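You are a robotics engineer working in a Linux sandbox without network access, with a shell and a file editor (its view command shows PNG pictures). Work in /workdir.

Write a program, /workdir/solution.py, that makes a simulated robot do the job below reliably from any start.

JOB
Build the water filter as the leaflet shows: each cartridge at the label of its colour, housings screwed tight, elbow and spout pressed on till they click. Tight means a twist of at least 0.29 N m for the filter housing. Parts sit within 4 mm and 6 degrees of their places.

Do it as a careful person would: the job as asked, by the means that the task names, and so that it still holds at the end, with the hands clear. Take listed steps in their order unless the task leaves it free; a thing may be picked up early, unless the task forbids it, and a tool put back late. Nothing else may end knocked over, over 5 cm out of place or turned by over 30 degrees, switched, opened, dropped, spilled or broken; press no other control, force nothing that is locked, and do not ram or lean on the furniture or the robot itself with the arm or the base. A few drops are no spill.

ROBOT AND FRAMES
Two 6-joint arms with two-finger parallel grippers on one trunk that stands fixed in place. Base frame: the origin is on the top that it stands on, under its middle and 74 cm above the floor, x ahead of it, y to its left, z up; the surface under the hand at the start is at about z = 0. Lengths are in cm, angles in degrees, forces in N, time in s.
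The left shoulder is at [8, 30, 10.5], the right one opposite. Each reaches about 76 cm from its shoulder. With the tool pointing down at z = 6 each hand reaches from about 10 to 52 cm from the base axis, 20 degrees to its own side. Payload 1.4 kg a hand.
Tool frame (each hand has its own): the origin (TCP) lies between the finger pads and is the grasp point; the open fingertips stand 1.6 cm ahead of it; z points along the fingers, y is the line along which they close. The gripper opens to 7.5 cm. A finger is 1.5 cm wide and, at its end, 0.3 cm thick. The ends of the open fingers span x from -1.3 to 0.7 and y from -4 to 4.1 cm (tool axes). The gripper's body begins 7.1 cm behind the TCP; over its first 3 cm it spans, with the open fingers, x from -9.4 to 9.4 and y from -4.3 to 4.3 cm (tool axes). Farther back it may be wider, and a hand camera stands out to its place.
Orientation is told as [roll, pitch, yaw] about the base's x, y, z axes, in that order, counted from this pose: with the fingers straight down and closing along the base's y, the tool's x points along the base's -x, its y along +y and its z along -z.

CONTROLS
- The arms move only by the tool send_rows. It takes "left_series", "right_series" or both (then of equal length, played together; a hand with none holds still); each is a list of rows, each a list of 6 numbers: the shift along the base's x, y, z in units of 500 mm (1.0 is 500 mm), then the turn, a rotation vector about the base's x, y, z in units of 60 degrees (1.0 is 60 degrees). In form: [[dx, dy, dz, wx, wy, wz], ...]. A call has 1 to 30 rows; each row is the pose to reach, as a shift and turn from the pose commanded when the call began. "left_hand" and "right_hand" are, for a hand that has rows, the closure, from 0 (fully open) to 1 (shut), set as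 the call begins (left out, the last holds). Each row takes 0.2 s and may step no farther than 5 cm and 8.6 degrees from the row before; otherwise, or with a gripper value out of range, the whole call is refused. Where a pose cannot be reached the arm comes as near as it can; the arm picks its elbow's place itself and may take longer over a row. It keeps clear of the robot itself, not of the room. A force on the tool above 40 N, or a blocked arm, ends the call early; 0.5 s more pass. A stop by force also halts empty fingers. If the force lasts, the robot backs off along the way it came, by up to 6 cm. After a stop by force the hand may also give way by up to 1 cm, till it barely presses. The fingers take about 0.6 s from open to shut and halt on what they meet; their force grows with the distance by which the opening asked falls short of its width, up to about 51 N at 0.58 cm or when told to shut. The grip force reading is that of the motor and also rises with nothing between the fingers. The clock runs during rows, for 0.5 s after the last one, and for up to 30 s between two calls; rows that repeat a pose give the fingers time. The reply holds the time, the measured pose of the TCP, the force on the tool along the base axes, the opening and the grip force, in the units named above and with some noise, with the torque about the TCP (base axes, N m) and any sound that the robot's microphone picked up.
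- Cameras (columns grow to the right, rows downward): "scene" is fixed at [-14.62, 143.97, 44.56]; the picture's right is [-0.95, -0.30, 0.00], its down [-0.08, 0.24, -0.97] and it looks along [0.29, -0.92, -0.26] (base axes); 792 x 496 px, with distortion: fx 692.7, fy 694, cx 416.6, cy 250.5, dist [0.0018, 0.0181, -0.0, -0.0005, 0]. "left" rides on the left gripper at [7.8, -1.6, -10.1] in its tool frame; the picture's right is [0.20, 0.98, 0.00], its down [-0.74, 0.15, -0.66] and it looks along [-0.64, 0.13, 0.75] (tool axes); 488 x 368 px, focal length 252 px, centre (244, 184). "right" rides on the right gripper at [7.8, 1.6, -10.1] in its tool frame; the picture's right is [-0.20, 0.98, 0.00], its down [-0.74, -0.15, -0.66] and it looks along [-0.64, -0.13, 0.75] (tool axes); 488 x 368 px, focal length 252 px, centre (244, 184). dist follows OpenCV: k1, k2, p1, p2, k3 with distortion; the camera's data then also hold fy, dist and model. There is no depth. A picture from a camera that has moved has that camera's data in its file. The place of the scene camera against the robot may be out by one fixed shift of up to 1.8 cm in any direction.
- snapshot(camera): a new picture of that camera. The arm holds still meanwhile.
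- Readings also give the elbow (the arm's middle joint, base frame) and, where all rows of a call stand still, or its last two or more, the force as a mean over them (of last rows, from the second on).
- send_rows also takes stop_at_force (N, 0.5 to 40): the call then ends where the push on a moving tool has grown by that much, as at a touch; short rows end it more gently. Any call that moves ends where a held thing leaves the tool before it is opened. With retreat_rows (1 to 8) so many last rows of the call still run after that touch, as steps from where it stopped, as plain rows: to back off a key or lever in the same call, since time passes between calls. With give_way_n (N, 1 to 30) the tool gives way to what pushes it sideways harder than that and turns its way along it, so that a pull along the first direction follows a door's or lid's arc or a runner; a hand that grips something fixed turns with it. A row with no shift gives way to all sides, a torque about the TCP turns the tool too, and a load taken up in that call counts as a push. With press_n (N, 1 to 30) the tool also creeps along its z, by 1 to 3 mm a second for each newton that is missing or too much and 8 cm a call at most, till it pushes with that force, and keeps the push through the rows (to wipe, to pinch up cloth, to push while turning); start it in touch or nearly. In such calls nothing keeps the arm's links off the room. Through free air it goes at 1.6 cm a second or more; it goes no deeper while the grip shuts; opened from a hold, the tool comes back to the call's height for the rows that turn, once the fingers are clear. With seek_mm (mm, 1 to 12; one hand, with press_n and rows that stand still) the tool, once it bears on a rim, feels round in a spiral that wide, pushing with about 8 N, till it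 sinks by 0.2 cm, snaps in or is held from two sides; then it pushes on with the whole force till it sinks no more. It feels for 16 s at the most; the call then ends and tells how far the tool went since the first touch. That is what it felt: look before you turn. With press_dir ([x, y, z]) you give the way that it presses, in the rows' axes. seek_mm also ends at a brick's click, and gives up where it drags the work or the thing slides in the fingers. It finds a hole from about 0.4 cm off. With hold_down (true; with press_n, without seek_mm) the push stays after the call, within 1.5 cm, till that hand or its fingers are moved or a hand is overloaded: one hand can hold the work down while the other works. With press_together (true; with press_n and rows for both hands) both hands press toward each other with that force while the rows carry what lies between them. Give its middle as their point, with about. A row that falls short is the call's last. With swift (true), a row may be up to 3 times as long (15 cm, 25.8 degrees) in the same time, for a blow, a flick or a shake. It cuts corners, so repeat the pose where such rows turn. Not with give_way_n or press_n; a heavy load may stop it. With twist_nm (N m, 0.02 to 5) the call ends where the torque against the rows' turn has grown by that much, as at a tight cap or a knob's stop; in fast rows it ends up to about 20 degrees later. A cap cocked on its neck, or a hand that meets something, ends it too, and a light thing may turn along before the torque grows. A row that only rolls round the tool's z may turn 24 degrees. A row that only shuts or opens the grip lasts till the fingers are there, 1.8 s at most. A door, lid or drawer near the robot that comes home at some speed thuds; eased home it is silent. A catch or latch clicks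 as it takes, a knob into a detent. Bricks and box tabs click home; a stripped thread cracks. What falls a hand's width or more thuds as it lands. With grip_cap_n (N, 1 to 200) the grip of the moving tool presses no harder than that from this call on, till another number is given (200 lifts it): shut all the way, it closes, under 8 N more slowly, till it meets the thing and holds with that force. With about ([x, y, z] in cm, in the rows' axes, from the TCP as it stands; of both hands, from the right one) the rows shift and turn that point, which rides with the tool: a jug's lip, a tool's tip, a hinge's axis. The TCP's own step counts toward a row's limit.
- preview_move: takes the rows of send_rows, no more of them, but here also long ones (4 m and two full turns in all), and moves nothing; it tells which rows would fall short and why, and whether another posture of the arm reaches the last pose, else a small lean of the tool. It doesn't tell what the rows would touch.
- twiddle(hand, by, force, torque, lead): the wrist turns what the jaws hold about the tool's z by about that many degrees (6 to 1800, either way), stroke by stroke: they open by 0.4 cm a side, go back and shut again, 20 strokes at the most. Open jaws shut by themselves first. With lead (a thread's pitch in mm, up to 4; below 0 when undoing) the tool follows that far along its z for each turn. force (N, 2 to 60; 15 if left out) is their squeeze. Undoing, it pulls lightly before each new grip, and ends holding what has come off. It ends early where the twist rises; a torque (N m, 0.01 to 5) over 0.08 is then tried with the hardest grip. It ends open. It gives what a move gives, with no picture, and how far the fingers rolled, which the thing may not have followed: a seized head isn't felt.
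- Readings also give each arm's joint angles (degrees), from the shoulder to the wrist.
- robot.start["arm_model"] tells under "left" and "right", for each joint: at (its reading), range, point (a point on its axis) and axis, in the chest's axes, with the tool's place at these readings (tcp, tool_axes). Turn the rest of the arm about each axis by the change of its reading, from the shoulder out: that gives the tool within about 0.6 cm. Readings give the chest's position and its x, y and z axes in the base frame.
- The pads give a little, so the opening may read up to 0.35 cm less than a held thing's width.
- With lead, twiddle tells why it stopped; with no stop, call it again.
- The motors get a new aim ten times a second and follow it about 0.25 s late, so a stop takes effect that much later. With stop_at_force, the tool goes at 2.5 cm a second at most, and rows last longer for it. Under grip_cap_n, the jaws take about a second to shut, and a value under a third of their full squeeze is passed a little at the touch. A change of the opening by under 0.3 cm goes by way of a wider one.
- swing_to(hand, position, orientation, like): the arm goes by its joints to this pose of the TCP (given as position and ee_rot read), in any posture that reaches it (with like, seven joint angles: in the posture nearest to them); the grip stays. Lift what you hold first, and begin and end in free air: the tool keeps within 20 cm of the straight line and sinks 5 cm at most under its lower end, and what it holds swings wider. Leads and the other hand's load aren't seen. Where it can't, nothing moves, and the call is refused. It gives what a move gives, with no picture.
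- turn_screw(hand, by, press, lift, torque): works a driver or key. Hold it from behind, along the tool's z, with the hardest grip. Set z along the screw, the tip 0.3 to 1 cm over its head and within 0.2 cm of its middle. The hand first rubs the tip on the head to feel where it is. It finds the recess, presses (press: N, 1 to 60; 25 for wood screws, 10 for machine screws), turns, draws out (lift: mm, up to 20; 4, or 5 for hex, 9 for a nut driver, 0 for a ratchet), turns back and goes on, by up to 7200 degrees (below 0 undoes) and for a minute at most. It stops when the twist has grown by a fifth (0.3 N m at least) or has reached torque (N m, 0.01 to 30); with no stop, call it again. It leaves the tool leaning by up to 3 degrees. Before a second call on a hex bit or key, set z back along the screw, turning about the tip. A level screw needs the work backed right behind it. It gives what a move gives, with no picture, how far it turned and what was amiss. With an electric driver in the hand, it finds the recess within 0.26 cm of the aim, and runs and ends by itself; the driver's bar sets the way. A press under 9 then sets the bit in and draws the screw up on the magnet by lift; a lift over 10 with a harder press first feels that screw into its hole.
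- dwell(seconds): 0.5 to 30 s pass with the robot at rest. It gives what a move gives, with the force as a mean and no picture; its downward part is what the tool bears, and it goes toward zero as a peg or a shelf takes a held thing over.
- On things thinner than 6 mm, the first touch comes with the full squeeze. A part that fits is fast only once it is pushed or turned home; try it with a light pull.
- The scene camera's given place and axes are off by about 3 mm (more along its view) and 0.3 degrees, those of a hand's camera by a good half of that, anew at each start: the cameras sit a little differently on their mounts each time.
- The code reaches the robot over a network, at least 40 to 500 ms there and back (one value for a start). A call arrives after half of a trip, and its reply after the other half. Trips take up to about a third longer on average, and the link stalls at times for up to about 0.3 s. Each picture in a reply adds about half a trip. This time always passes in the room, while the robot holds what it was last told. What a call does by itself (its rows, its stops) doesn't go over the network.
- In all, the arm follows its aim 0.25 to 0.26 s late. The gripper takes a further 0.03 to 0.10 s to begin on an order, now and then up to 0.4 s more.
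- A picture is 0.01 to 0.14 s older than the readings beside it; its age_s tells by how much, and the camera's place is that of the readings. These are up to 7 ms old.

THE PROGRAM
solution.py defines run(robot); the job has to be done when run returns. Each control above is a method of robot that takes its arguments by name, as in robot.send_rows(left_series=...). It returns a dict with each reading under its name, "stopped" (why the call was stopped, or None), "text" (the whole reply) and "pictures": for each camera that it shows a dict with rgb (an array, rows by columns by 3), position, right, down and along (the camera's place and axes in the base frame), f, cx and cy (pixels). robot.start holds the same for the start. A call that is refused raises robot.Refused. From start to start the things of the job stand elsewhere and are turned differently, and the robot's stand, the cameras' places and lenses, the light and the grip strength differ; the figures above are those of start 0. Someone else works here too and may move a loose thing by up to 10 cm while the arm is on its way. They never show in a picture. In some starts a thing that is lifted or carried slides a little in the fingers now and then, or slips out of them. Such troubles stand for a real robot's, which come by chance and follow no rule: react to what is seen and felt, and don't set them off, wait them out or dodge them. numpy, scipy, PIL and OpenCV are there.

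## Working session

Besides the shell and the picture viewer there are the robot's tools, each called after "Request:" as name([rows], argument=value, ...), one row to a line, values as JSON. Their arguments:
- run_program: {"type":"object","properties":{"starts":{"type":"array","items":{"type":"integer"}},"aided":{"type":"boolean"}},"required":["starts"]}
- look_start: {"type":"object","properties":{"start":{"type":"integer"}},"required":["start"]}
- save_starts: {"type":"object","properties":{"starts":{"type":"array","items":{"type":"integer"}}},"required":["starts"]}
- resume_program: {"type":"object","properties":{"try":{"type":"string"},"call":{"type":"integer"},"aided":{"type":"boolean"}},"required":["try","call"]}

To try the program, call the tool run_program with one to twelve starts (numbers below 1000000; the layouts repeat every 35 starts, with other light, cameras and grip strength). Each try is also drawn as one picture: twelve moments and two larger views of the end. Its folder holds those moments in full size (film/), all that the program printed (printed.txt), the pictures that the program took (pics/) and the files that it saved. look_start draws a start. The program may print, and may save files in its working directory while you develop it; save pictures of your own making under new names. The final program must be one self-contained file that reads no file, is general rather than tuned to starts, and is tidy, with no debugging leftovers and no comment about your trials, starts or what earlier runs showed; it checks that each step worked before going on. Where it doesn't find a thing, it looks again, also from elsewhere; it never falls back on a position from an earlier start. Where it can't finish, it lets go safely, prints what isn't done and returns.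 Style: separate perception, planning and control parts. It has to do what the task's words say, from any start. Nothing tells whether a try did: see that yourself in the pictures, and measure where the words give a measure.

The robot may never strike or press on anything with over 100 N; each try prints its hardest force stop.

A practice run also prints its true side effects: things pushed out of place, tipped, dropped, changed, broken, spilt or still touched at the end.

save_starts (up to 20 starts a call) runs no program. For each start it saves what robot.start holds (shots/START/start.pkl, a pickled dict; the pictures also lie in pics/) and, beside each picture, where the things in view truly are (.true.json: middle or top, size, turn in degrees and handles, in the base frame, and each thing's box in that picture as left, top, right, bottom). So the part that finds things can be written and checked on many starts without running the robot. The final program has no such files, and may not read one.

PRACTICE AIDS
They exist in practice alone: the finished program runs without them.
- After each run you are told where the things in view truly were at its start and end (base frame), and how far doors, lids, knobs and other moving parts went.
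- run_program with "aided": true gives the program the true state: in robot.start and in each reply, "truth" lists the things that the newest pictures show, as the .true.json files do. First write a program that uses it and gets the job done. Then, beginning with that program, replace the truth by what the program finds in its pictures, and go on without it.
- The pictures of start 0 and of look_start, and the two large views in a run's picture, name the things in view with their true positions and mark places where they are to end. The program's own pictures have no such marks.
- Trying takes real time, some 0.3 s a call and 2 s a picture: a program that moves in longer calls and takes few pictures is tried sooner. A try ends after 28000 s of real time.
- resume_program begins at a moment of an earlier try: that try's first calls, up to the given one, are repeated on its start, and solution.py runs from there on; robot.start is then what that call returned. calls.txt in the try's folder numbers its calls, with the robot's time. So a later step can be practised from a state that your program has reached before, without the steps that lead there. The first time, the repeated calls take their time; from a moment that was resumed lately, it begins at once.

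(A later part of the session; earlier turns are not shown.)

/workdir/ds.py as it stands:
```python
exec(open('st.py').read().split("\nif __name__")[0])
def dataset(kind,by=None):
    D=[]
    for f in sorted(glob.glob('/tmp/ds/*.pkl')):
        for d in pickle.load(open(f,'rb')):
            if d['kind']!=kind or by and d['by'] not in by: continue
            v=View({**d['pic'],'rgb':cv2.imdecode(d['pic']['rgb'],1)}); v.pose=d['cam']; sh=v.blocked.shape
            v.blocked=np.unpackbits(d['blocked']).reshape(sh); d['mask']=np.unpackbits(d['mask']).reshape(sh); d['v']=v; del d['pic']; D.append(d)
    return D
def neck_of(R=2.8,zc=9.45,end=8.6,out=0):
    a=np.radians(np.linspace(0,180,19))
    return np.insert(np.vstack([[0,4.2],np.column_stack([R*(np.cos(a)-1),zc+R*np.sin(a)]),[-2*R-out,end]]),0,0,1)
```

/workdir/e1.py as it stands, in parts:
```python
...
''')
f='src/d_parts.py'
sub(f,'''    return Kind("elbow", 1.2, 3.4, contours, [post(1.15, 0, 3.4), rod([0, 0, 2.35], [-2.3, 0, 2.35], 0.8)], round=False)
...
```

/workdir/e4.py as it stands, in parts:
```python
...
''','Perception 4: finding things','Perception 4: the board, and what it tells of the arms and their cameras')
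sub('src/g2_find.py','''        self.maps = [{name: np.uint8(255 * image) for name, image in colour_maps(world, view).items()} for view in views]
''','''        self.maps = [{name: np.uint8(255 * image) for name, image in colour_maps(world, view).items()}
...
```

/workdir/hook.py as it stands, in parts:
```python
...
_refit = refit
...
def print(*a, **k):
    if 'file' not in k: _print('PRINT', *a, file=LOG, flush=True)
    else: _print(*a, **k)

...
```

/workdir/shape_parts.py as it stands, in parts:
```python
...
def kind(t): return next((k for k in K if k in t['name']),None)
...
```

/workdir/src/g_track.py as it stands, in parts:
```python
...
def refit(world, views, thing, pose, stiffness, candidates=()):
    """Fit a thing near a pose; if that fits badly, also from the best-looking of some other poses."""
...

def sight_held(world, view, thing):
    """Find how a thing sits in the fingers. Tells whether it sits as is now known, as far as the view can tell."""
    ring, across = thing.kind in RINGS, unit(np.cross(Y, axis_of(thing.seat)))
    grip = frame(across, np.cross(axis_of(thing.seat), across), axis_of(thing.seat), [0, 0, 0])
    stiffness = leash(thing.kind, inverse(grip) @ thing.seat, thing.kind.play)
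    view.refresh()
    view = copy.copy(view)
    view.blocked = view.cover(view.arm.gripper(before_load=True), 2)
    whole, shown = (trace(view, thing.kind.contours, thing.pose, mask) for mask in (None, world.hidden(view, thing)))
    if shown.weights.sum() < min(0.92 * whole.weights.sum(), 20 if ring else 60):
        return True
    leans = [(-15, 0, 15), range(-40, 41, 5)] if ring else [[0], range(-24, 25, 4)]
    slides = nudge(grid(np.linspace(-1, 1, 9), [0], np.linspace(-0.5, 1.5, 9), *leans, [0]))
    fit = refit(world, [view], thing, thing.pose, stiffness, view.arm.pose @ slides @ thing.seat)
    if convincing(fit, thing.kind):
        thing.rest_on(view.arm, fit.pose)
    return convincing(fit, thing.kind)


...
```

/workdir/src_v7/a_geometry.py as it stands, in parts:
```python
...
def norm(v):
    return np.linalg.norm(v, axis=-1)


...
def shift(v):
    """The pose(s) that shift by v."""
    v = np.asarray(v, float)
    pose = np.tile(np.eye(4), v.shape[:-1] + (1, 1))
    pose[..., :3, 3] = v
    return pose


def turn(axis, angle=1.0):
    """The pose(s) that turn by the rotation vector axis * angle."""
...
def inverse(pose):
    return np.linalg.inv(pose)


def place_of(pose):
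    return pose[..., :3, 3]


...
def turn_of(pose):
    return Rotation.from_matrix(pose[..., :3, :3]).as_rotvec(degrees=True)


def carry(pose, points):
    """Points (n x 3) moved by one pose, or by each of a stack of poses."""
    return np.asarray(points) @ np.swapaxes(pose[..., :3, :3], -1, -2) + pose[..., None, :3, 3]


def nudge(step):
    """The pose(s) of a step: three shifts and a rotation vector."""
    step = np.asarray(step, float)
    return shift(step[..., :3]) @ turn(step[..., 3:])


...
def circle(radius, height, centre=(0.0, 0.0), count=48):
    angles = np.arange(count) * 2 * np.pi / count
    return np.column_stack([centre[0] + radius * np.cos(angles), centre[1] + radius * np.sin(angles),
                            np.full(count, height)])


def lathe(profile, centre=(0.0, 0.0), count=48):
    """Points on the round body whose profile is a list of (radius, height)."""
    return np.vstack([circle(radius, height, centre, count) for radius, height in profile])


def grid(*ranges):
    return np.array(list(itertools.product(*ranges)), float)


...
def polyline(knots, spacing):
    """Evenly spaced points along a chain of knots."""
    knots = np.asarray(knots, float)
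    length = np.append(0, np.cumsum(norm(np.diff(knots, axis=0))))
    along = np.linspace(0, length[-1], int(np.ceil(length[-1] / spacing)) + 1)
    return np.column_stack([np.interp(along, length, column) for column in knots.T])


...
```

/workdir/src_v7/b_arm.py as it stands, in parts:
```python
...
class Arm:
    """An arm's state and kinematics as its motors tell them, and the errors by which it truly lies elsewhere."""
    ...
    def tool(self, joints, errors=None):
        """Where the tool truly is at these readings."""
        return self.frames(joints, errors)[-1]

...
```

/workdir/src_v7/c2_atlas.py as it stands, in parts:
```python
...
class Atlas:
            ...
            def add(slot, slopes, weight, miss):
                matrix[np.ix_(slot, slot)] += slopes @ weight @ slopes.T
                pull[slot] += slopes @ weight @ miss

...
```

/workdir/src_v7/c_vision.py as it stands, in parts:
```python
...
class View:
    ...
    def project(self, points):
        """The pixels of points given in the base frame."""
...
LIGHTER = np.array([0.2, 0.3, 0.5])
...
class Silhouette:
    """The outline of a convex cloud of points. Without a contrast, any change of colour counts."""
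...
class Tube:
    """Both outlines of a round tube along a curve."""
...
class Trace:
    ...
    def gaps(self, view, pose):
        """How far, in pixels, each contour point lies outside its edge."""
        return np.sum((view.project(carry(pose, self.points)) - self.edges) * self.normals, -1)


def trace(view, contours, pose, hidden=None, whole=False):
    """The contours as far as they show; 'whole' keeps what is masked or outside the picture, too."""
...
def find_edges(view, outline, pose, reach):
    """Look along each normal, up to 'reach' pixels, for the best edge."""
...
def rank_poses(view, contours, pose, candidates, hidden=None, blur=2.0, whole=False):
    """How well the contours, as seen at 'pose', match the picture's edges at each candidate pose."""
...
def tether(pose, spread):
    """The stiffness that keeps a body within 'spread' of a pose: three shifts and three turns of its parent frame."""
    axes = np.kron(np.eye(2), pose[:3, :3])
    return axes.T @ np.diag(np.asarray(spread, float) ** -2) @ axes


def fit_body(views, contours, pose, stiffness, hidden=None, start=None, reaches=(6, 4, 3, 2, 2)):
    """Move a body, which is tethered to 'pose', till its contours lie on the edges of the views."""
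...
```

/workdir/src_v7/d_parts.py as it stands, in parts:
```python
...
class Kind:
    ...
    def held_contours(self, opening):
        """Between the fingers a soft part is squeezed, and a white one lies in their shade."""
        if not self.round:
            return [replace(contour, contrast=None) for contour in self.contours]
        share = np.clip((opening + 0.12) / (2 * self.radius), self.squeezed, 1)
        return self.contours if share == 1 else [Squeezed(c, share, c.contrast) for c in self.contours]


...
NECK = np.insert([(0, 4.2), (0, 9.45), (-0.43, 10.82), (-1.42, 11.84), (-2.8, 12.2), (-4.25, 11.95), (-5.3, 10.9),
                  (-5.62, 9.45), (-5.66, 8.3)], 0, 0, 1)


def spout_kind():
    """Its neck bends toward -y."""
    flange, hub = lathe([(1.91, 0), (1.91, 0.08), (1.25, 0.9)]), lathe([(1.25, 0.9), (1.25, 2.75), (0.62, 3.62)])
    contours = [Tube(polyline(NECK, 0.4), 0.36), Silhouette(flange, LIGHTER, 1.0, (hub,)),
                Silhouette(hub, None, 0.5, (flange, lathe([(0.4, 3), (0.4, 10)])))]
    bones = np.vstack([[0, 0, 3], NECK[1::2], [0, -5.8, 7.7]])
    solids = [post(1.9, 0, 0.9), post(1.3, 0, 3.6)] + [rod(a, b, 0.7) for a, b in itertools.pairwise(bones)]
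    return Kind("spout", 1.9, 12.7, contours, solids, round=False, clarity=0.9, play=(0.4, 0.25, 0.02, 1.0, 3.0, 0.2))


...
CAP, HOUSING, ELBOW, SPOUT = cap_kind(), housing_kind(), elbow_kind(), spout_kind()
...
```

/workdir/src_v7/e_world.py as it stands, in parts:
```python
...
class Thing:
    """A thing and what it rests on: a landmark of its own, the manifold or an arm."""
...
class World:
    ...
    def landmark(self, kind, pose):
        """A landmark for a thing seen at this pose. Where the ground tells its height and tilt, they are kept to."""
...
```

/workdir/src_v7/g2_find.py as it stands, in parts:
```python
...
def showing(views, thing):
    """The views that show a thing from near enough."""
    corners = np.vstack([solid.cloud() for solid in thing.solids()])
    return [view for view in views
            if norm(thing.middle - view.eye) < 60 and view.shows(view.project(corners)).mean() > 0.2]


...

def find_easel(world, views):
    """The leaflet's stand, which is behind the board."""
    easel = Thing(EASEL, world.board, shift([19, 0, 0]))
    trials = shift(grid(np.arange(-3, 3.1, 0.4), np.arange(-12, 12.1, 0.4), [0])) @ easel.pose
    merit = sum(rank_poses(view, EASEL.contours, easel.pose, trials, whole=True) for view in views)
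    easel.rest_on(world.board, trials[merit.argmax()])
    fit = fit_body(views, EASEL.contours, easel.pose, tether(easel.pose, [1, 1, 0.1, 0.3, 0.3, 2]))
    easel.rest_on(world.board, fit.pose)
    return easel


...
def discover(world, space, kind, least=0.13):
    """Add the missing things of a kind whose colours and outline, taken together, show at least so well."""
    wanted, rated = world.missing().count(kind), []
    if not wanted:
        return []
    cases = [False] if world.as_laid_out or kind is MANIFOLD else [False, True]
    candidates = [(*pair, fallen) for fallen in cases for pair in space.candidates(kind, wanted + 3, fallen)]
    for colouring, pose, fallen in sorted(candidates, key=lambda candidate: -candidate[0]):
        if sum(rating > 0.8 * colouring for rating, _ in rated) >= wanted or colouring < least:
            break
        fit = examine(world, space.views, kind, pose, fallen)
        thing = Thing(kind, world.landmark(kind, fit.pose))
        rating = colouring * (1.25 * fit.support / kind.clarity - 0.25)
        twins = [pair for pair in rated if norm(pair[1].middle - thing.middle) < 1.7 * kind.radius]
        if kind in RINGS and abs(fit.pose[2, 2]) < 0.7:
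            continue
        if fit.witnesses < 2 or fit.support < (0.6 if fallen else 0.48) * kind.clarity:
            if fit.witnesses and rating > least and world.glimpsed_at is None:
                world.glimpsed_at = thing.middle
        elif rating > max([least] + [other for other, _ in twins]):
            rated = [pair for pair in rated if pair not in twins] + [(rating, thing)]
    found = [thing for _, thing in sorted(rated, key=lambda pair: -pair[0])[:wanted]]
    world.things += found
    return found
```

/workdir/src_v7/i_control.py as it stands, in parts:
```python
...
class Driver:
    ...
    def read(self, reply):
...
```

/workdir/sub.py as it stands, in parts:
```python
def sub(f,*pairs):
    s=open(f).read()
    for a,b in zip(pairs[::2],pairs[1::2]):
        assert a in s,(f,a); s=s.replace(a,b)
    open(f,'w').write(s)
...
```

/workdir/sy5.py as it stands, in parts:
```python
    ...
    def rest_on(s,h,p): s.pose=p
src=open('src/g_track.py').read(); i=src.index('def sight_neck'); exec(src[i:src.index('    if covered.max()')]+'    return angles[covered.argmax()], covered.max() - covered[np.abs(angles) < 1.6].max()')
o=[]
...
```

```bash
cd /workdir && grep -n "def blend" -A8 src/a_geometry.py && grep -n "def leading" -A5 src/a_geometry.py && grep -n "def gripper_balls" -A16 src/b_arm.py && grep -n "def slack" -A10 src/b_arm.py && cat replay.py && cat st.py && grep -n "SLIDE spout\|PRINT" runs/024_start109/log.txt | head -20 | cut -c1-120; grep -n "SLIDE spout\|PRINT" runs/024_start110/log.txt | head -20 | cut -c1-120
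```

```text
115:def blend(start, goal, fractions):
116-    """Poses on the straight way between two poses."""
117-    fractions = np.asarray(fractions, float)
118-    poses = turn(turn_of(goal @ inverse(start)), fractions) @ start
119-    poses[..., :3, 3] = place_of(start) + fractions[..., None] * (place_of(goal) - place_of(start))
120-    return poses
121-
122-
123-def ramp(values, start, end):
41:def leading(flags):
42-    """How many of the flags hold before the first that doesn't."""
43-    return int(np.argmin(np.append(flags, False)))
44-
45-
46-def shift(v):
36:def gripper_balls(opening):
37-    """The gripper as balls (x, y, z, radius) in the tool frame, with a margin that grows away from the tips."""
38-    balls = [(x, y, -7.6, 1.9) for x, y in grid(np.linspace(-8.2, -0.4, 5), np.linspace(-3.1, 3.1, 4))]
39-    for z in (1.35, 0.8, 0.0, -1.0, -2.2, -3.5, -5.0, -6.4):
40-        low, high, thick = (np.interp(-z, -np.array(FINGER)[:, 0], column) for column in np.array(FINGER).T[1:])
41-        across = np.linspace(low + thick / 2 + 0.1, high - thick / 2 - 0.1, 3 if z > -2 else 4)
42-        balls += [(x, way * (opening + thick) / 2, z, thick / 2 + 0.2 - 0.06 * z) for x, way in grid(across, (-1, 1))]
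43-    return np.array(balls)
44-
45-
46-class Arm:
47-    """An arm's state and kinematics as its motors tell them, and the errors by which it truly lies elsewhere."""
48-
49-    AXES = (Z, Y, Y, Y, -X, Z)
50-    LINKS = np.array([[2, 0, 0], [0, 0, 26.4], [-6, 0, 24.5], [0, 0, 7.4], [0, 0, 0], [4.4, 0, 16.63]])
51-    LOW = np.array([-143.0, -86.0, 27.0, -86.0, -86.0, -116.0])
52-    HIGH = np.array([143.0, 116.0, 170.0, 86.0, 86.0, 116.0])
143:    def slack(self, joints):
144-        """How far the joints are from their nearest limit, and the wrist from the shoulder's upright axis."""
145-        low, high = self.limits(joints)
146-        pitches = np.radians(np.cumsum(joints[..., 1:4], -1))
147-        out = self.LINKS[0, 0] + np.sin(pitches) @ self.LINKS[1:4, 2] + np.cos(pitches) @ self.LINKS[1:4, 0]
148-        return np.minimum(np.minimum(joints - low, high - joints).min(-1), 3 * (out - 5.5))
149-
150-    def balls(self, joints, hand, errors=None):
151-        """The centres and radii of balls that fill the arm from its elbow on, and of those of the hand (tool frame)."""
152-        frames = self.frames(joints, errors)
153-        rows = [(link, polyline([start, end], 0.8 * radius), radius) for link, start, end, radius in self.limbs[1:]]
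"""replay.py run kinds out : replays the recorded replies through the run's own program; keeps the fits of some kinds"""
import sys,os,pickle,re,glob
run,kinds=sys.argv[1],sys.argv[2].split(',')
sys.path.insert(0,'/workdir'); from rep import load
R=load('/workdir/runs/'+run); L=open(f'/workdir/runs/{run}/log.txt').read(); RUN=run
os.chdir('/tmp'); exec(open(f'/workdir/runs/{RUN}/solution.py').read()); print=_print
class Fake:
    class Refused(Exception): pass
    def __getattr__(self,name):
        def call(**k):
            self.n+=1; nm,kk,r=R[self.n]
            if nm!=name: raise KeyboardInterrupt
            if isinstance(r,str): raise Fake.Refused(r)
            if r.get('pictures'): r={**r,'pictures':{c:{**p,'rgb':cv2.imdecode(p['rgb'],1)} for c,p in r['pictures'].items()}}
            return r
        return call
TAP=Fake(); OUT=[]
def refit(world,views,thing,pose,stiffness,candidates=()):
    fit=_refit(world,views,thing,pose,stiffness,candidates)
    views=views if isinstance(views,list) else [views]
    if thing.kind.name in kinds and len(views)==1:
        v=views[0]; T=[t for t in R[TAP.n][2].get('truth',[]) if thing.kind.name in t['name']]
        OUT.append(dict(run=RUN,n=TAP.n,kind=thing.kind.name,by=sys._getframe(1).f_code.co_name,pic=list(R[TAP.n][2]['pictures'].values())[0],cam=v.pose,blocked=np.packbits(v.blocked),mask=np.packbits(world.hidden(v,thing)),
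             pose=pose,stiff=stiffness,fit=fit.pose,sup=fit.support,tool=v.arm.tool(v.joints),man=world.manifold.pose,truth=T,side=v.arm.side))
    return fit
for k,c in re.findall(r'ADVANCE (\w+)[a-z ]* \d call (\d+)',L):
    if k not in kinds or len(sys.argv)>3 and int(c)>int(sys.argv[3]): continue
    B=Un(open(f'/workdir/runs/{RUN}/state_{c}.pkl','rb')).load(); TAP.n=int(c); B.__class__=Builder; B.driver.robot=TAP
    try: B.advance(B.world.open_steps())
    except (Setback,KeyboardInterrupt,IndexError) as e: pass
os.makedirs('/tmp/ds',exist_ok=True); pickle.dump(OUT,open(f'/tmp/ds/{RUN}.pkl','wb')); print(RUN,len(OUT),end='; ')
import sys,os,pickle
os.chdir('/tmp'); sys.path.insert(0,'/workdir')
src=open('/workdir/solution.py').read()
exec(src); os.chdir('/workdir'); TAP=None
from rep import load
import glob
def state(d,n=None):
    fs=sorted(glob.glob(f'runs/{d}/state_*.pkl'),key=lambda f:int(f.split('_')[-1][:-4]))
    f=fs[0] if n is None else [f for f in fs if int(f.split('_')[-1][:-4])<=n][-1]
    return Un(open(f,'rb')).load()
print=_print
if __name__=='__main__':
    B=state(sys.argv[1],int(sys.argv[2]) if len(sys.argv)>2 else None); W=B.world
    print('board',place_of(W.board.pose),'easel',step_of(W.easel.seat))
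    for t in W.things: print(t.kind.name,t.middle,f'yaw {heading(t.pose[:,0]):.0f} tilt {angle_between(axis_of(t.pose),Z):.0f}',end='; ')
    print()
1086:  SLIDE spout False [-0.12 -0.15  2.44]
1096:  SLIDE spout False [0.22 0.09 2.5 ]
1106:  SLIDE spout False [0.28 0.18 2.55]
1116:  SLIDE spout False [0.21 0.16 2.57]
1126:  SLIDE spout False [0.4  0.45 2.53]
1136:  SLIDE spout False [0.41 0.49 2.56]
1148:  SLIDE spout False [0.07 0.19 0.91]
1160:  SLIDE spout False [-0.08 -0.63  1.  ]
1170:  SLIDE spout False [-0.45 -0.1   2.58]
1227:  SLIDE spout False [0.21 0.24 2.61]
1237:  SLIDE spout False [0.2  0.37 2.59]
1247:  SLIDE spout False [0.13 0.34 2.63]
1257:  SLIDE spout False [0.21 0.14 2.57]
1267:  SLIDE spout False [0.24 0.24 2.58]
1277:  SLIDE spout False [0.23 0.14 2.56]
1287:  SLIDE spout False [0.27 0.16 2.54]
1297:  SLIDE spout False [0.11 0.22 2.55]
1307:  SLIDE spout False [0.09 0.19 2.55]
1369:  SLIDE spout False [-1.06 -0.3   1.19]
1380:  SLIDE spout False [ 0.14 -0.04  1.19]
1118:  SLIDE spout False [-1.16 -3.35  2.69]
1135:  SLIDE spout False [ 0.3   0.33 -1.67]
1152:  SLIDE spout False [ 0.11  0.47 -3.36]
1168:  SLIDE spout False [ 0.38  0.49 -3.86]
1185:  SLIDE spout False [ 0.07 -0.   -4.4 ]
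1188:PRINT Trying again: the left arm has met something.
1206:PRINT Trying again: the spout has moved.
1226:PRINT Trying again: the left arm was stopped in row 8 (left hand): the held thing left the tool; the commanded pose
1259:PRINT Trying again: no way is found to mount the spout.
1311:PRINT Trying again: no way is found to mount the spout.
1406:  SLIDE spout False [0.05 0.02 1.48]
1414:  SLIDE spout True [-0.15 -0.01 -0.1 ]
1432:PRINT The filter is built.
```

```bash
cd /workdir && cat > e.py <<'EOF'
from sub import *
sub('src/d_parts.py','''def spout_kind():
    """Its neck bends toward -y."""
    flange, hub = lathe([(1.91, 0), (1.91, 0.08), (1.25, 0.9)]), lathe([(1.25, 0.9), (1.25, 2.75), (0.62, 3.62)])
    contours = [Tube(polyline(NECK, 0.4), 0.36), Silhouette(flange, LIGHTER, 1.0, (hub,)),
                Silhouette(hub, None, 0.5, (flange, lathe([(0.4, 3), (0.4, 10)])))]
''','''SPOUT_STEM = (lathe([(1.91, 0), (1.91, 0.08), (1.25, 0.9)]), lathe([(1.25, 0.9), (1.25, 2.75), (0.62, 3.62)]),
              lathe([(0.4, 3), (0.4, 9.4)]))


def spout_kind():
    """Its neck bends toward -y."""
    flange, hub, riser = SPOUT_STEM
    contours = [Tube(polyline(NECK, 0.4), 0.36), Silhouette(flange, LIGHTER, 1.0, (hub,)),
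                Silhouette(hub, None, 0.5, (flange, riser))]
''','''(-5.66, 8.3)], 0, 0, 1)


SPOUT_STEM''','''(-5.66, 8.3)], 0, 0, 1)
SPOUT_STEM''')
sub('src/g2_find.py','''def find_easel(''','''def find_arch(world, views, spout):
    """A standing spout's pose, turned to where the views together show its arch, each beside the stem as it sees it."""
    stem = [Tube(polyline(NECK[:2], 0.4), 0.36), *SPOUT.contours[1:]]
    arch = [Tube(polyline(NECK[2:], 0.3), 0.37, behind=SPOUT_STEM)]
    turns, stiffness = turn(Z, np.arange(0, 360, 2)), tether(spout.pose, [0.3, 0.3, 0.2, 0.3, 0.3, 0.01])
    merit = np.zeros(len(turns))
    for view in showing(views, spout):
        hidden = world.hidden(view, spout)
        for i, pose in enumerate(fit_body([view], stem, spout.pose, stiffness, [hidden]).pose @ turns):
            outline = trace(view, arch, pose, hidden)
            if len(outline.points):
                find_edges(view, outline, pose, 2)
                merit[i] += np.sum(outline.strengths * np.exp(-0.5 * outline.gaps(view, pose) ** 2) - 0.45)
    return spout.pose @ turns[merit.argmax()]


def find_easel(''','''    found = [thing for _, thing in sorted(rated, key=lambda pair: -pair[0])[:wanted]]
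''','''    found = [thing for _, thing in sorted(rated, key=lambda pair: -pair[0])[:wanted]]
    if kind is SPOUT and found and found[0].pose[2, 2] > 0.9:
        found = [Thing(kind, world.landmark(kind, find_arch(world, space.views, found[0])))]
''')
sub('src/g_track.py','''    slides = nudge(grid(np.linspace(-1, 1, 9), [0], np.linspace(-0.5, 1.5, 9), *leans, [0]))
    fit = refit(world, [view], thing, thing.pose, stiffness, view.arm.pose @ slides @ thing.seat)
''','''    slides = view.arm.pose @ nudge(grid(np.linspace(-1, 1, 9), [0], np.linspace(-0.5, 1.5, 9), *leans, [0]))
    sunk = [shift(-Z * depth) @ view.arm.pose @ turn(Y, leans[1]) for depth in np.arange(1, 3, 0.2)]
    slides = np.vstack([slides, *sunk]) if thing.kind.height > 5 else slides
    fit = refit(world, [view], thing, thing.pose, stiffness, slides @ thing.seat)
''')
EOF
python e.py && python build.py truthlib.py hook.py && cat > hs3.py <<'EOF'
exec(open('ds.py').read())
class Wd:
    def hidden(s,v,t): return s.m
D=dataset('spout',['sight_held']); seen=set(); T=[]
for d in D:
    first=d['run'] not in seen or d['n']-last>12; seen.add(d['run']); last=d['n']
    if not first: continue
    W=Wd(); W.m=d['mask']; arm=Arm.__new__(Arm); arm.opening=.7
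    t=Thing(SPOUT,arm); tool=d['tool']; seat=inverse(tool)@d['pose']
    leans=[[0], range(-24, 25, 4)]
    slides = tool @ nudge(grid(np.linspace(-1, 1, 9), [0], np.linspace(-0.5, 1.5, 9), *leans, [0]))
    sunk = [shift(-Z * depth) @ tool @ turn(Y, leans[1]) for depth in np.arange(1, 3, 0.2)]
    f=_refit(W,[d['v']],t,d['pose'],d['stiff'],np.vstack([slides,*sunk])@seat)
    mv=carry(f.pose,[10*Z])[0]-carry(d['pose'],[10*Z])[0]
    if norm(mv)>.5 or f.support<.58 or d['run'][-3:] in('109','110'):
        print(d['run'],d['n'],f"{d['sup']:.2f} -> {f.support:.2f} n {f.count:.0f}",mv,norm(turn_of(f.pose@inverse(d['pose']))).round(1))
        if d['run'][-3:] in('109','110'):
            v=d['v']; im=cv2.resize(v.rgb,None,fx=1.5,fy=1.5,interpolation=cv2.INTER_CUBIC)
            for q,col in ((d['pose'],(255,0,0)),(f.pose,(0,255,0))):
                for x,y in v.project(carry(q,trace(v,SPOUT.contours,q).points)): cv2.circle(im,(int(x*1.5+.7),int(y*1.5+.7)),1,col,-1)
            T.append(np.clip(im,0,255).astype(np.uint8)[::-1,::-1,::-1])
while len(T)%2: T.append(T[0]*0)
cv2.imwrite('v/a.png',np.vstack([np.hstack(T[i:i+2]) for i in range(0,min(len(T),6),2)]))
EOF
python hs3.py
```

```text
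019_start1 670 0.85 -> 0.86 n 61 [-0.78  0.12 -0.02] 3.9
019_start11 936 0.51 -> 0.52 n 48 [ 0.01 -0.17 -0.01] 2.5
019_start11 953 0.56 -> 0.54 n 46 [ 0.17  0.29 -0.01] 2.7
020_start37 666 0.59 -> 0.57 n 49 [ 0.1   0.28 -0.01] 1.9
020_start53 647 0.81 -> 0.80 n 54 [-0.63 -0.13 -0.02] 3.5
020_start66 664 0.66 -> 0.65 n 55 [ 0.55 -0.02 -0.  ] 1.6
021_start70 753 0.54 -> 0.50 n 46 [ 0.05 -0.06 -0.08] 0.8
021_start82 992 0.53 -> 0.50 n 43 [ 0.14 -0.11  0.38] 1.5
022_start12 153 0.62 -> 0.52 n 46 [0.02 0.13 0.05] 1.4
022_start12 170 0.50 -> 0.48 n 43 [ 0.1  -0.01 -0.  ] 1.2
022_start12 186 0.53 -> 0.52 n 45 [-0.16 -1.06 -0.05] 4.1
022_start19 204 0.51 -> 0.46 n 32 [-0.04 -0.01  0.25] 5.6
022_start19 221 0.52 -> 0.52 n 39 [ 0.29  0.07 -0.37] 4.3
022_start2 147 0.43 -> 0.42 n 39 [-0.22  0.25  0.  ] 1.8
022_start2 163 0.39 -> 0.39 n 35 [ 0.77 -0.25 -0.03] 3.6
022_start20 171 0.64 -> 0.58 n 49 [ 0.33 -0.05 -0.02] 2.3
022_start20 209 0.62 -> 0.60 n 67 [-0.14 -0.39  0.36] 2.9
022_start20 233 0.49 -> 0.50 n 45 [-0.01  0.02 -0.04] 0.6
022_start9 137 0.51 -> 0.53 n 48 [-0.01  0.07 -0.04] 2.4
024_start106 657 0.84 -> 0.84 n 60 [-0.68  0.07 -0.  ] 2.1
024_start107 689 0.67 -> 0.67 n 57 [-0.22 -0.56 -0.  ] 1.8
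024_start109 633 0.74 -> 0.74 n 74 [ 0.4   0.01 -1.5 ] 1.1
024_start109 846 0.71 -> 0.71 n 75 [ 0.03 -0.01 -0.13] 1.3
024_start109 863 0.56 -> 0.56 n 45 [-0.    0.08 -0.15] 0.3
024_start109 879 0.62 -> 0.62 n 61 [ 0.12 -0.1  -0.01] 1.8
024_start110 640 0.69 -> 0.69 n 69 [-0.2  -0.02 -0.  ] 1.2
024_start110 657 0.41 -> 0.41 n 28 [-0.03  0.24 -0.  ] 2.0
024_start110 690 0.32 -> 0.32 n 25 [-0.07  0.03 -0.01] 0.9
024_start110 703 0.54 -> 0.54 n 41 [-0.29 -0.14 -0.01] 1.8
024_start110 716 0.45 -> 0.44 n 34 [ 0.21  0.11 -0.  ] 2.4
024_start110 729 0.49 -> 0.62 n 44 [ 0.03  0.02 -1.85] 15.8
024_start110 752 0.81 -> 0.81 n 55 [ 0.02 -0.45 -0.01] 2.5
024_start110 795 0.40 -> 0.40 n 35 [ 0.06 -0.   -0.12] 0.5
024_start110 832 0.46 -> 0.46 n 42 [-0.02 -0.02  0.  ] 0.9
024_start110 848 0.81 -> 0.81 n 53 [-0.06  0.39 -0.01] 2.4
```

View /workdir/v/a.png

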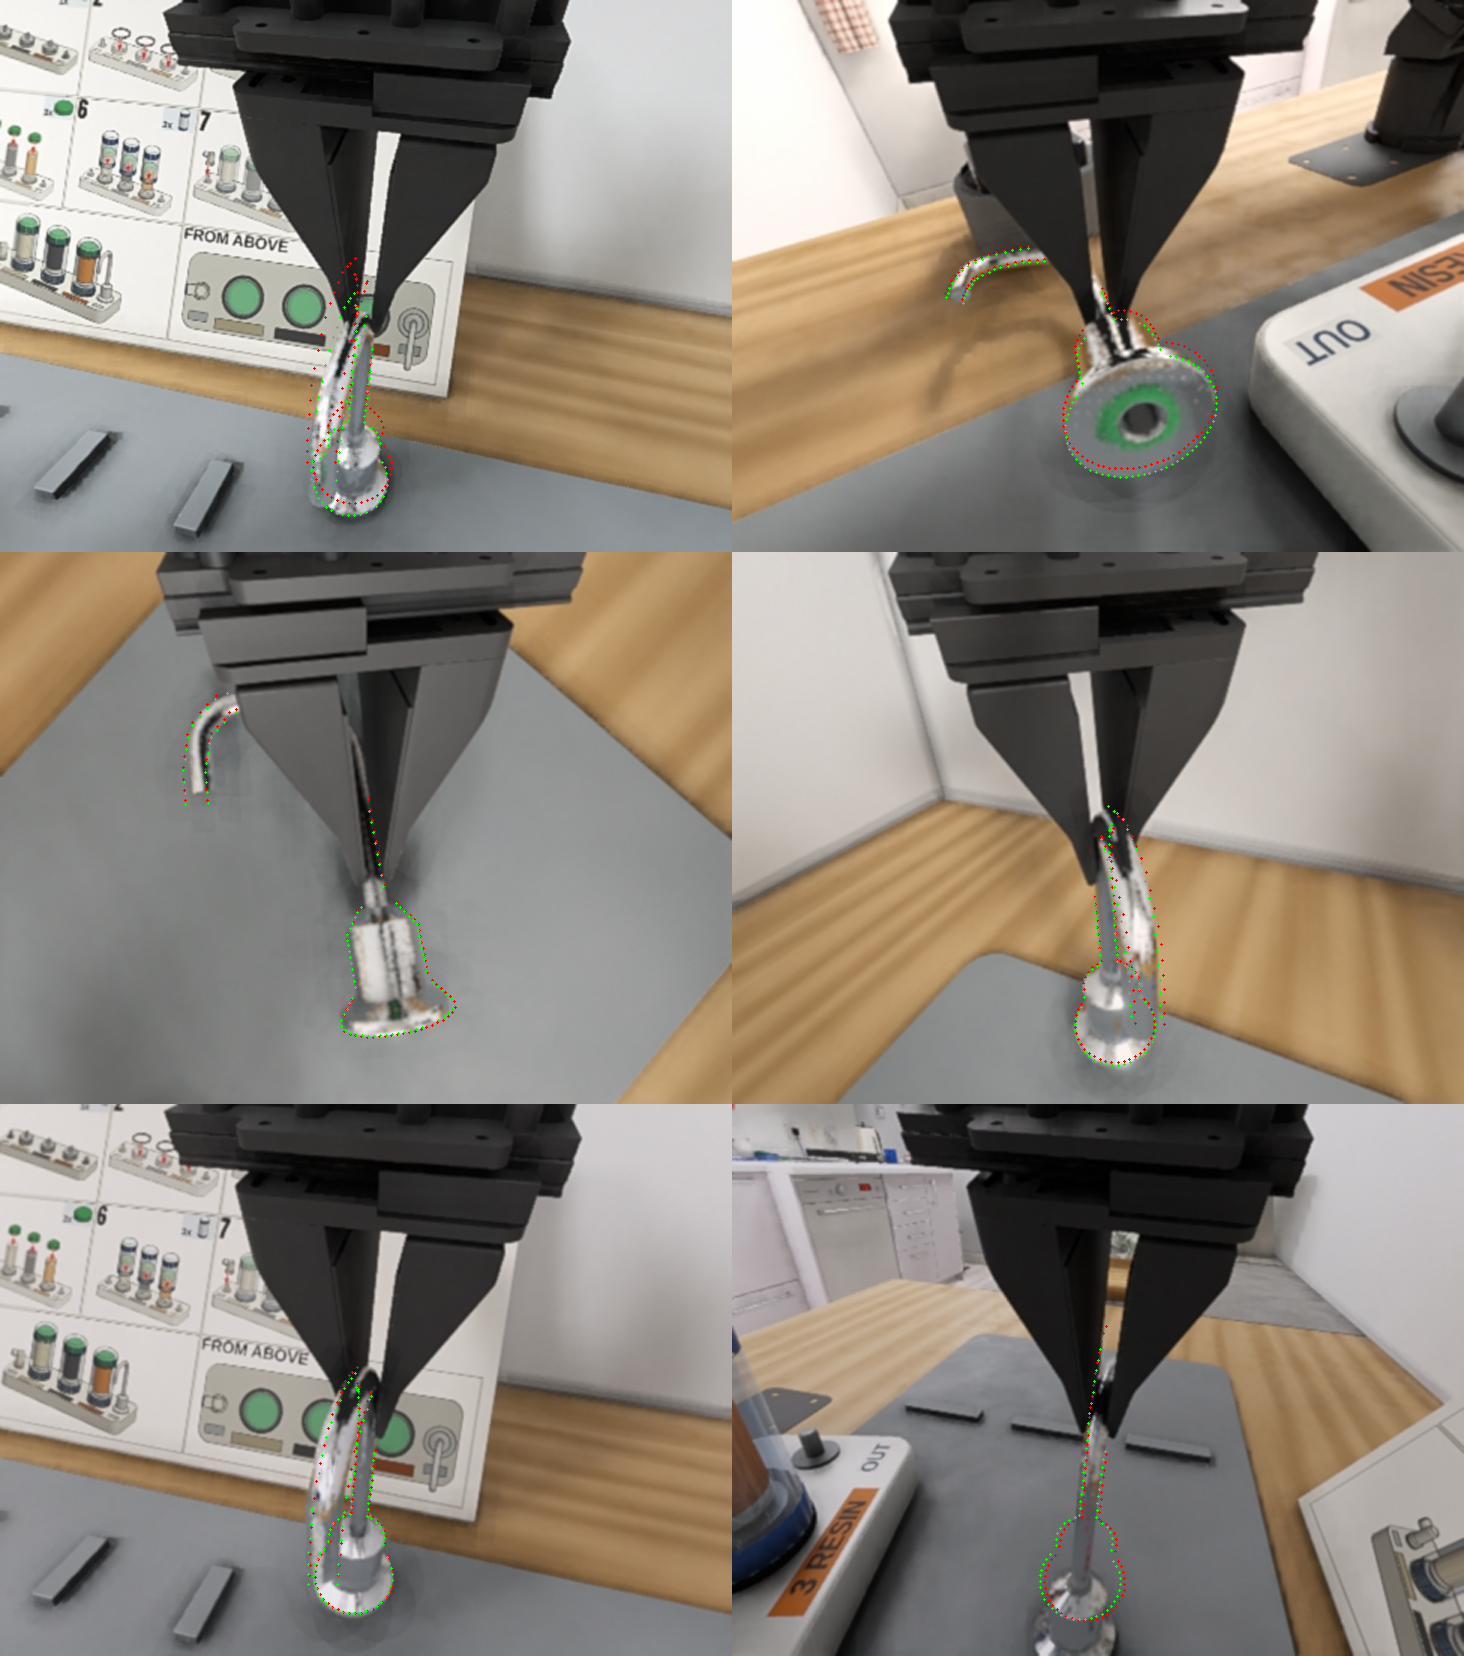

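```bash
cd /workdir && cat ll; ./ll 024_start110 1078 1120 | cut -c1-170; echo; ./ll 024_start109 1056 1087 | cut -c1-170
```

```text
#!/bin/bash
# ll run a b : compact log by line numbers
sed -n "$2,$3p" runs/$1/log.txt | grep -v 'sup 0.00 n 0' | sed "s/send //; s/'//g; s/  */ /g; s/\(hand: 0\...\)[0-9]*/\1/; s/, /,/g; s/the commanded pose is now the measured one/CM/; s/ at \[[^]]*\]//; s/{stop_at_force: \([0-9]*\)}/S\1/; s/ tyaw [-0-9.]*//; s/ snap .*/s/" | ( [ -z "$T" ] && sed 's/ T \[[^]]*\]//' || cat ) | tr '\n' '~' | sed 's/s~ fit/s fit/g' | tr '~' '\n' | cut -c1-${W:-170}
#664 t1204 l n3 [19.15,29.92,17.95] F [-2.0,-2.6,10.5] w 0.76 52.8 
#665 t1205 l n4 [19.19,29.89,17.94] F [-1.6,0.5,10.7] w 0.76 53.2 
#666 t1207 l n4 [19.36,29.81,17.91] F [-1.3,2.6,8.2] w 0.76 52.8 
#667 t1208 l n4 [19.39,29.9,17.9] F [0.5,-1.2,9.5] w 0.76 53.0 
 SETTLE miss 1.23 tol 0.15
#668s fit spout sup 0.47 n 35 moved [-0.31 -0.16 -0.01] turn 0.9 tilt 3.6
 fit manifold sup 0.65 n 22 moved [-0.14 -0.1 -0.02] turn 0.2 tilt 0.3
 fit housing sup 0.70 n 24 moved [-0.15 -0.05 -0.08] turn 0.5 tilt 0.6
 fit housing sup 0.63 n 47 moved [-0.17 0.01 -0.09] turn 0.3 tilt 0.5
#669 t1211 l n4 [20.47,29.74,17.65] F [0.5,0.4,10.7] w 0.76 53.3 
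#670 t1212 l n5 [20.58,29.78,17.64] F [-0.1,-0.9,10.5] w 0.76 53.1 
#671 t1214 l n5 [20.58,29.79,17.64] F [-0.1,-0.4,10.8] w 0.76 52.9 
#672 t1216 l n5 [20.6,29.79,17.63] F [0.9,-0.4,10.1] w 0.76 52.6 
 SETTLE miss 2.63 tol 0.15
#673s fit spout sup 0.33 n 27 moved [-0.26 -0.05 -0.02] turn 0.9 tilt 6.3
 fit manifold sup 0.89 n 10 moved [-0.23 -0.05 -0.04] turn 0.1 tilt 0.2
 fit housing sup 0.77 n 17 moved [-0.11 -0.12 -0.02] turn 0.9 tilt 1.0
 fit housing sup 0.66 n 37 moved [-0.01 0.01 -0.05] turn 0.4 tilt 0.5
 rel before [-0.8 -2.47 3.25] [0. 0.]
#674 t1219 l n5 S15 [21.23,29.68,17.36] F [0.9,0.1,11.1] w 0.76 53.4 
#675 t1222 l n6 S15 [21.91,29.52,17.03] F [3.0,-0.3,11.8] w 0.76 53.6 
#676 t1223 l n5 [21.81,29.62,17.49] F [-1.1,2.2,-3.5] w 0.76 53.0 
#677s fit spout sup 0.39 n 27 moved [-0.38 -0.14 -0.06] turn 1.0 tilt 7.7
 SLIDE spout False [-1.16 -3.35 2.69]
 rel before [-1.35 -4.14 3.14] [0.25 0.25]
#678 t1226 l n6 [19.66,29.92,16.48] F [1.3,-1.0,0.7] w 0.76 53.3 

#633s fit spout sup 0.74 n 74 moved [ 0.22 0.08 -1.5 ] turn 1.1 tilt 1.8
#634 t1067 l n15 [17.1,7.52,20.0] F [0.6,-3.5,2.0] w 0.69 59.9 
#635s fit spout sup 0.68 n 67 moved [-0.14 0.05 0. ] turn 0.5 tilt 0.6
 fit manifold sup 0.96 n 180 moved [ 0.01 -0.04 -0.01] turn 0.3 tilt 0.2
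#636 t1069 l n6 [23.11,4.43,19.61] F [1.2,-3.7,1.7] w 0.69 60.3 
#637s fit spout sup 0.61 n 59 moved [-0.02 0.06 0. ] turn 2.5 tilt 2.7
 fit manifold sup 0.98 n 72 moved [0.01 0.11 0. ] turn 0.2 tilt 0.1
#638 t1071 l n4 [22.91,4.62,18.65] F [2.6,-2.7,2.5] w 0.69 60.2 
#639 t1072 l n2 [22.93,4.63,18.64] F [1.5,-2.7,1.4] w 0.69 60.2 
#640 t1073 l n2 [22.9,4.68,18.64] F [2.4,-4.2,2.8] w 0.69 60.0 
#641s fit spout sup 0.64 n 62 moved [-0.07 -0.02 0. ] turn 1.2 tilt 1.6
 fit manifold sup 0.99 n 82 moved [-0.03 0.02 0.01] turn 0.2 tilt 0.1
#642 t1074 l n3 [22.5,4.67,18.58] F [1.2,-3.0,4.1] w 0.69 59.8 
#643 t1075 l n2 [22.61,4.74,18.55] F [-1.4,2.6,3.9] w 0.69 60.1 
#644 t1076 l n2 [22.63,4.74,18.54] F [-2.0,-0.6,7.4] w 0.69 59.7 
#645 t1077 l n2 [22.64,4.75,18.55] F [-2.2,0.5,6.0] w 0.69 60.3 
 SETTLE miss 0.30 tol 0.15
#646s fit spout sup 0.61 n 60 moved [-0.04 0.04 0. ] turn 0.4 tilt 0.3
 fit manifold sup 0.98 n 79 moved [-0.01 0.08 -0.03] turn 0.2 tilt 0.1
 rel before [-0.15 -0.17 2.45] [0. 0.]
#647 t1079 l n4 S15 [22.58,4.84,18.53] F [-0.5,-0.4,8.8] w 0.69 60.1 
#648 t1080 l n4 S15 [22.68,4.67,18.5] F [-1.6,-0.5,13.7] w 0.7 60.1 
#649 t1082 l n3 [22.68,4.62,18.81] F [-0.5,3.8,-3.8] w 0.7 60.2 
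#650s fit spout sup 0.68 n 67 moved [-0.29 0.27 -0.01] turn 1.6 tilt 0.2
 SLIDE spout False [-0.12 -0.15 2.44]
 rel before [-0.05 -0.23 2.73] [0.06 0.12]
```

```bash
cd /workdir && ./ll 024_start110 1056 1077 | cut -c1-150; cat > hs4.py <<'EOF'
exec(open('ds.py').read())
D=[d for d in dataset('spout',['sight_held']) if d['run']=='024_start110' and 657<=d['n']<=663]; T=[]
for d in D:
    v=d['v']; tool=d['tool']; seat=inverse(tool)@d['pose']
    G=grid(np.arange(-3,3.1,.2),[0],np.arange(-1,3.6,.2),[0],range(-30,31,2),[0]); C=tool@nudge(G)@seat
    cont=SPOUT.held_contours(.7)
    m=rank_poses(v,cont,d['pose'],C,d['mask']); F=[]
    for i in np.argsort(-m)[:60]:
        f=fit_body([v],cont,C[i],d['stiff'],[d['mask']]); F.append((f.support,f.count,i,f))
    F.sort(key=lambda a:-a[0])
    for s,c,i,f in F[:3]: print(d['n'],round(s,2),round(c),G[i],list(np.argsort(-m)).index(i),place_of(f.pose-d['pose']),place_of(inverse(f.pose)@tool@shift(1.2*Z)))
    im=cv2.resize(v.rgb,None,fx=1.5,fy=1.5,interpolation=cv2.INTER_CUBIC)
    for q,col in ((d['pose'],(255,0,0)),(F[0][3].pose,(0,255,0))):
        for x,y in v.project(carry(q,trace(v,SPOUT.contours,q).points)): cv2.circle(im,(int(x*1.5+.7),int(y*1.5+.7)),1,col,-1)
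    T.append(np.clip(im,0,255).astype(np.uint8)[::-1,::-1,::-1][:,170:570])
cv2.imwrite('v/a.png',np.hstack(T))
EOF
python hs4.py
```

```text
#656 t1185 l n5 [35.27,26.2,13.18] F [-0.4,0.6,-0.9] w 0.76 53.0 
#657s fit spout sup 0.41 n 28 moved [-0.22 -0.04 0. ] turn 2.0 tilt 2.3
#658 t1190 l n16 [36.7,8.89,31.1] F [3.7,-3.5,4.6] w 0.76 52.9 
#659 t1194 l n16 [10.03,14.34,14.05] F [-0.2,-1.7,0.6] w 0.76 52.8 
#660s fit spout sup 0.46 n 32 moved [-0.07 0.21 0.01] turn 1.3 tilt 15.7
 fit manifold sup 0.97 n 104 moved [-0.01 0.01 0.01] turn 0.2 tilt 0.1
#661 t1198 l n15 [26.97,18.29,29.88] F [0.2,-2.8,2.3] w 0.76 52.7 
#662 t1202 l n14 [18.27,29.96,18.2] F [0.8,1.1,4.3] w 0.76 52.8 
#663s fit spout sup 0.52 n 37 moved [ 0.03 -0.12 -0. ] turn 1.8 tilt 1.9
 fit manifold sup 0.64 n 30 moved [-0.01 0.01 0.09] turn 0.3 tilt 0.3
 fit housing sup 0.66 n 28 moved [0.04 0.01 0.07] turn 0.3 tilt 0.3
 fit housing sup 0.66 n 57 moved [0.13 0.08 0.1 ] turn 0.7 tilt 0.6
657 0.73 50 [ 2.4  0.   1.8  0.  -4.   0. ] 23 [-0.12 -1.14 -2.5 ] [ 0.04 -1.77 11.61]
657 0.67 50 [ 2.6  0.   2.   0.  -4.   0. ] 39 [-0.13 -1.03 -2.74] [-0.01 -1.59 11.87]
657 0.64 48 [ 2.6  0.   2.2  0.  -4.   0. ] 9 [-0.11 -0.94 -2.92] [-0.02 -1.69 12.03]
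660 0.59 43 [0.  0.  0.6 0.  8.  0. ] 52 [-1.26 -0.18 -0.16] [-0.02 -0.36  9.76]
660 0.59 44 [0.6 0.  0.6 0.  2.  0. ] 59 [-1.14 -0.15 -0.47] [ 0.02 -0.78  9.97]
660 0.59 43 [-0.4  0.   0.8  0.  10.   0. ] 57 [-1.3  -0.18 -0.12] [-0.05 -0.01  9.75]
663 0.68 53 [  2.4   0.    2.8   0.  -16.    0. ] 33 [ 1.62  0.43 -2.98] [-0.03 -1.08 12.19]
663 0.68 51 [  2.    0.    2.8   0.  -14.    0. ] 59 [ 1.57  0.4  -2.97] [-0.08 -0.62 12.2 ]
663 0.67 53 [  2.6   0.    3.4   0.  -18.    0. ] 47 [ 1.89  0.57 -3.52] [-0.05 -0.8  12.78]
```

View /workdir/v/a.png

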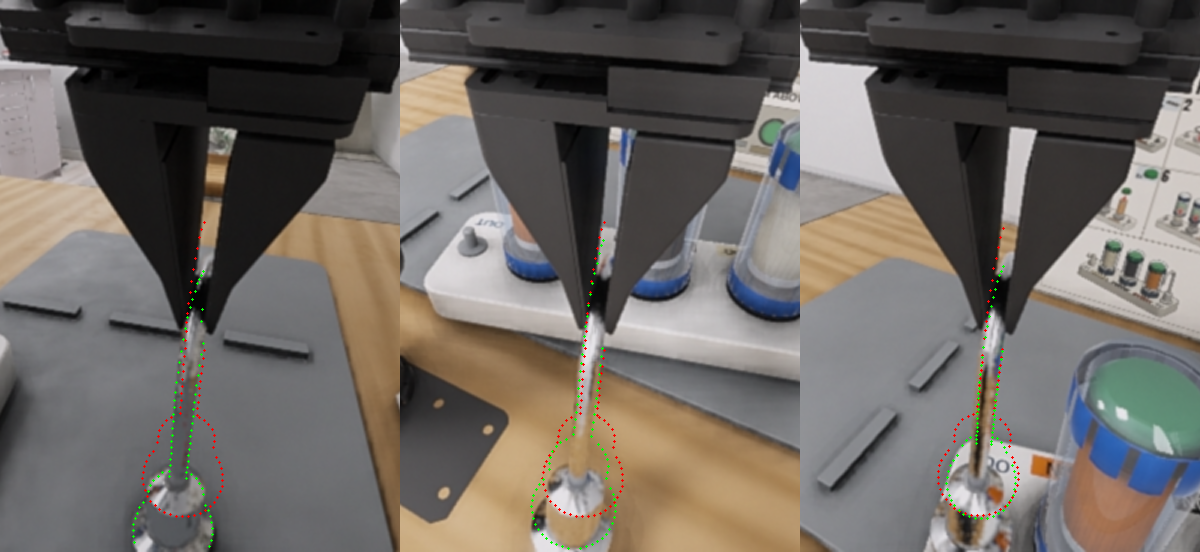

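```bash
cd /workdir && cat > e.py <<'EOF'
from sub import *
sub('src/g_track.py','''    slides = view.arm.pose @ nudge(grid(np.linspace(-1, 1, 9), [0], np.linspace(-0.5, 1.5, 9), *leans, [0]))
    sunk = [shift(-Z * depth) @ view.arm.pose @ turn(Y, leans[1]) for depth in np.arange(1, 3, 0.2)]
    slides = np.vstack([slides, *sunk]) if thing.kind.height > 5 else slides
    fit = refit(world, [view], thing, thing.pose, stiffness, slides @ thing.seat)
''','''    slides = nudge(grid(np.linspace(-1, 1, 9), [0], np.linspace(-0.5, 1.5, 9), *leans, [0]))
    fit = refit(world, [view], thing, thing.pose, stiffness, view.arm.pose @ slides @ thing.seat)
    if lifted and thing.kind.height > 5:
        left_behind = shift(-Z * lifted * np.array([[0.7], [0.85], [1]])) @ thing.pose
        fit = max(fit, refit(world, [view], thing, thing.pose, stiffness, left_behind), key=lambda fit: fit.support)
''','''def sight_held(world, view, thing):
    """Find how a thing sits in the fingers. Tells whether it sits as is now known, as far as the view can tell."""
''','''def sight_held(world, view, thing, lifted=0.0):
    """Find how a thing sits in the fingers. Tells whether it sits as is now known, as far as the view can tell.

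    If the hand has just been lifted, a tall thing may have slid through the fingers by as much.
    """
''')
EOF
python e.py && python build.py truthlib.py hook.py && cat > hs3.py <<'EOF'
exec(open('ds.py').read())
class Wd:
    def hidden(s,v,t): return s.m
for name,K in (('spout',SPOUT),):
  D=dataset(name,['sight_held']); n=0
  for d in D:
    W=Wd(); W.m=d['mask']; arm=Arm.__new__(Arm); arm.opening=.7
    t=Thing(K,arm); n+=1
    if d['sup']>.63: continue
    f=_refit(W,[d['v']],t,d['pose'],d['stiff'],shift(-Z*2.5*np.array([[0.7], [0.85], [1]]))@d['pose'])
    mv=carry(f.pose,[10*Z])[0]-carry(d['pose'],[10*Z])[0]
    if mv[2]<-1:
        print(d['run'],d['n'],f"{d['sup']:.2f} -> {f.support:.2f} n {f.count:.0f}",mv,norm(turn_of(f.pose@inverse(d['pose']))).round(1))
  print(n)
EOF
python hs3.py
```

```text
024_start109 668 0.50 -> 0.65 n 65 [ 0.54 -0.02 -1.74] 2.1
024_start109 674 0.47 -> 0.66 n 66 [ 0.36  0.11 -2.5 ] 1.6
024_start110 657 0.41 -> 0.59 n 44 [-0.01 -1.63 -2.6 ] 7.6
024_start110 663 0.52 -> 0.65 n 51 [ 0.06  0.06 -2.5 ] 1.0
024_start110 668 0.47 -> 0.60 n 46 [ 0.49  0.25 -1.74] 3.4
390
```

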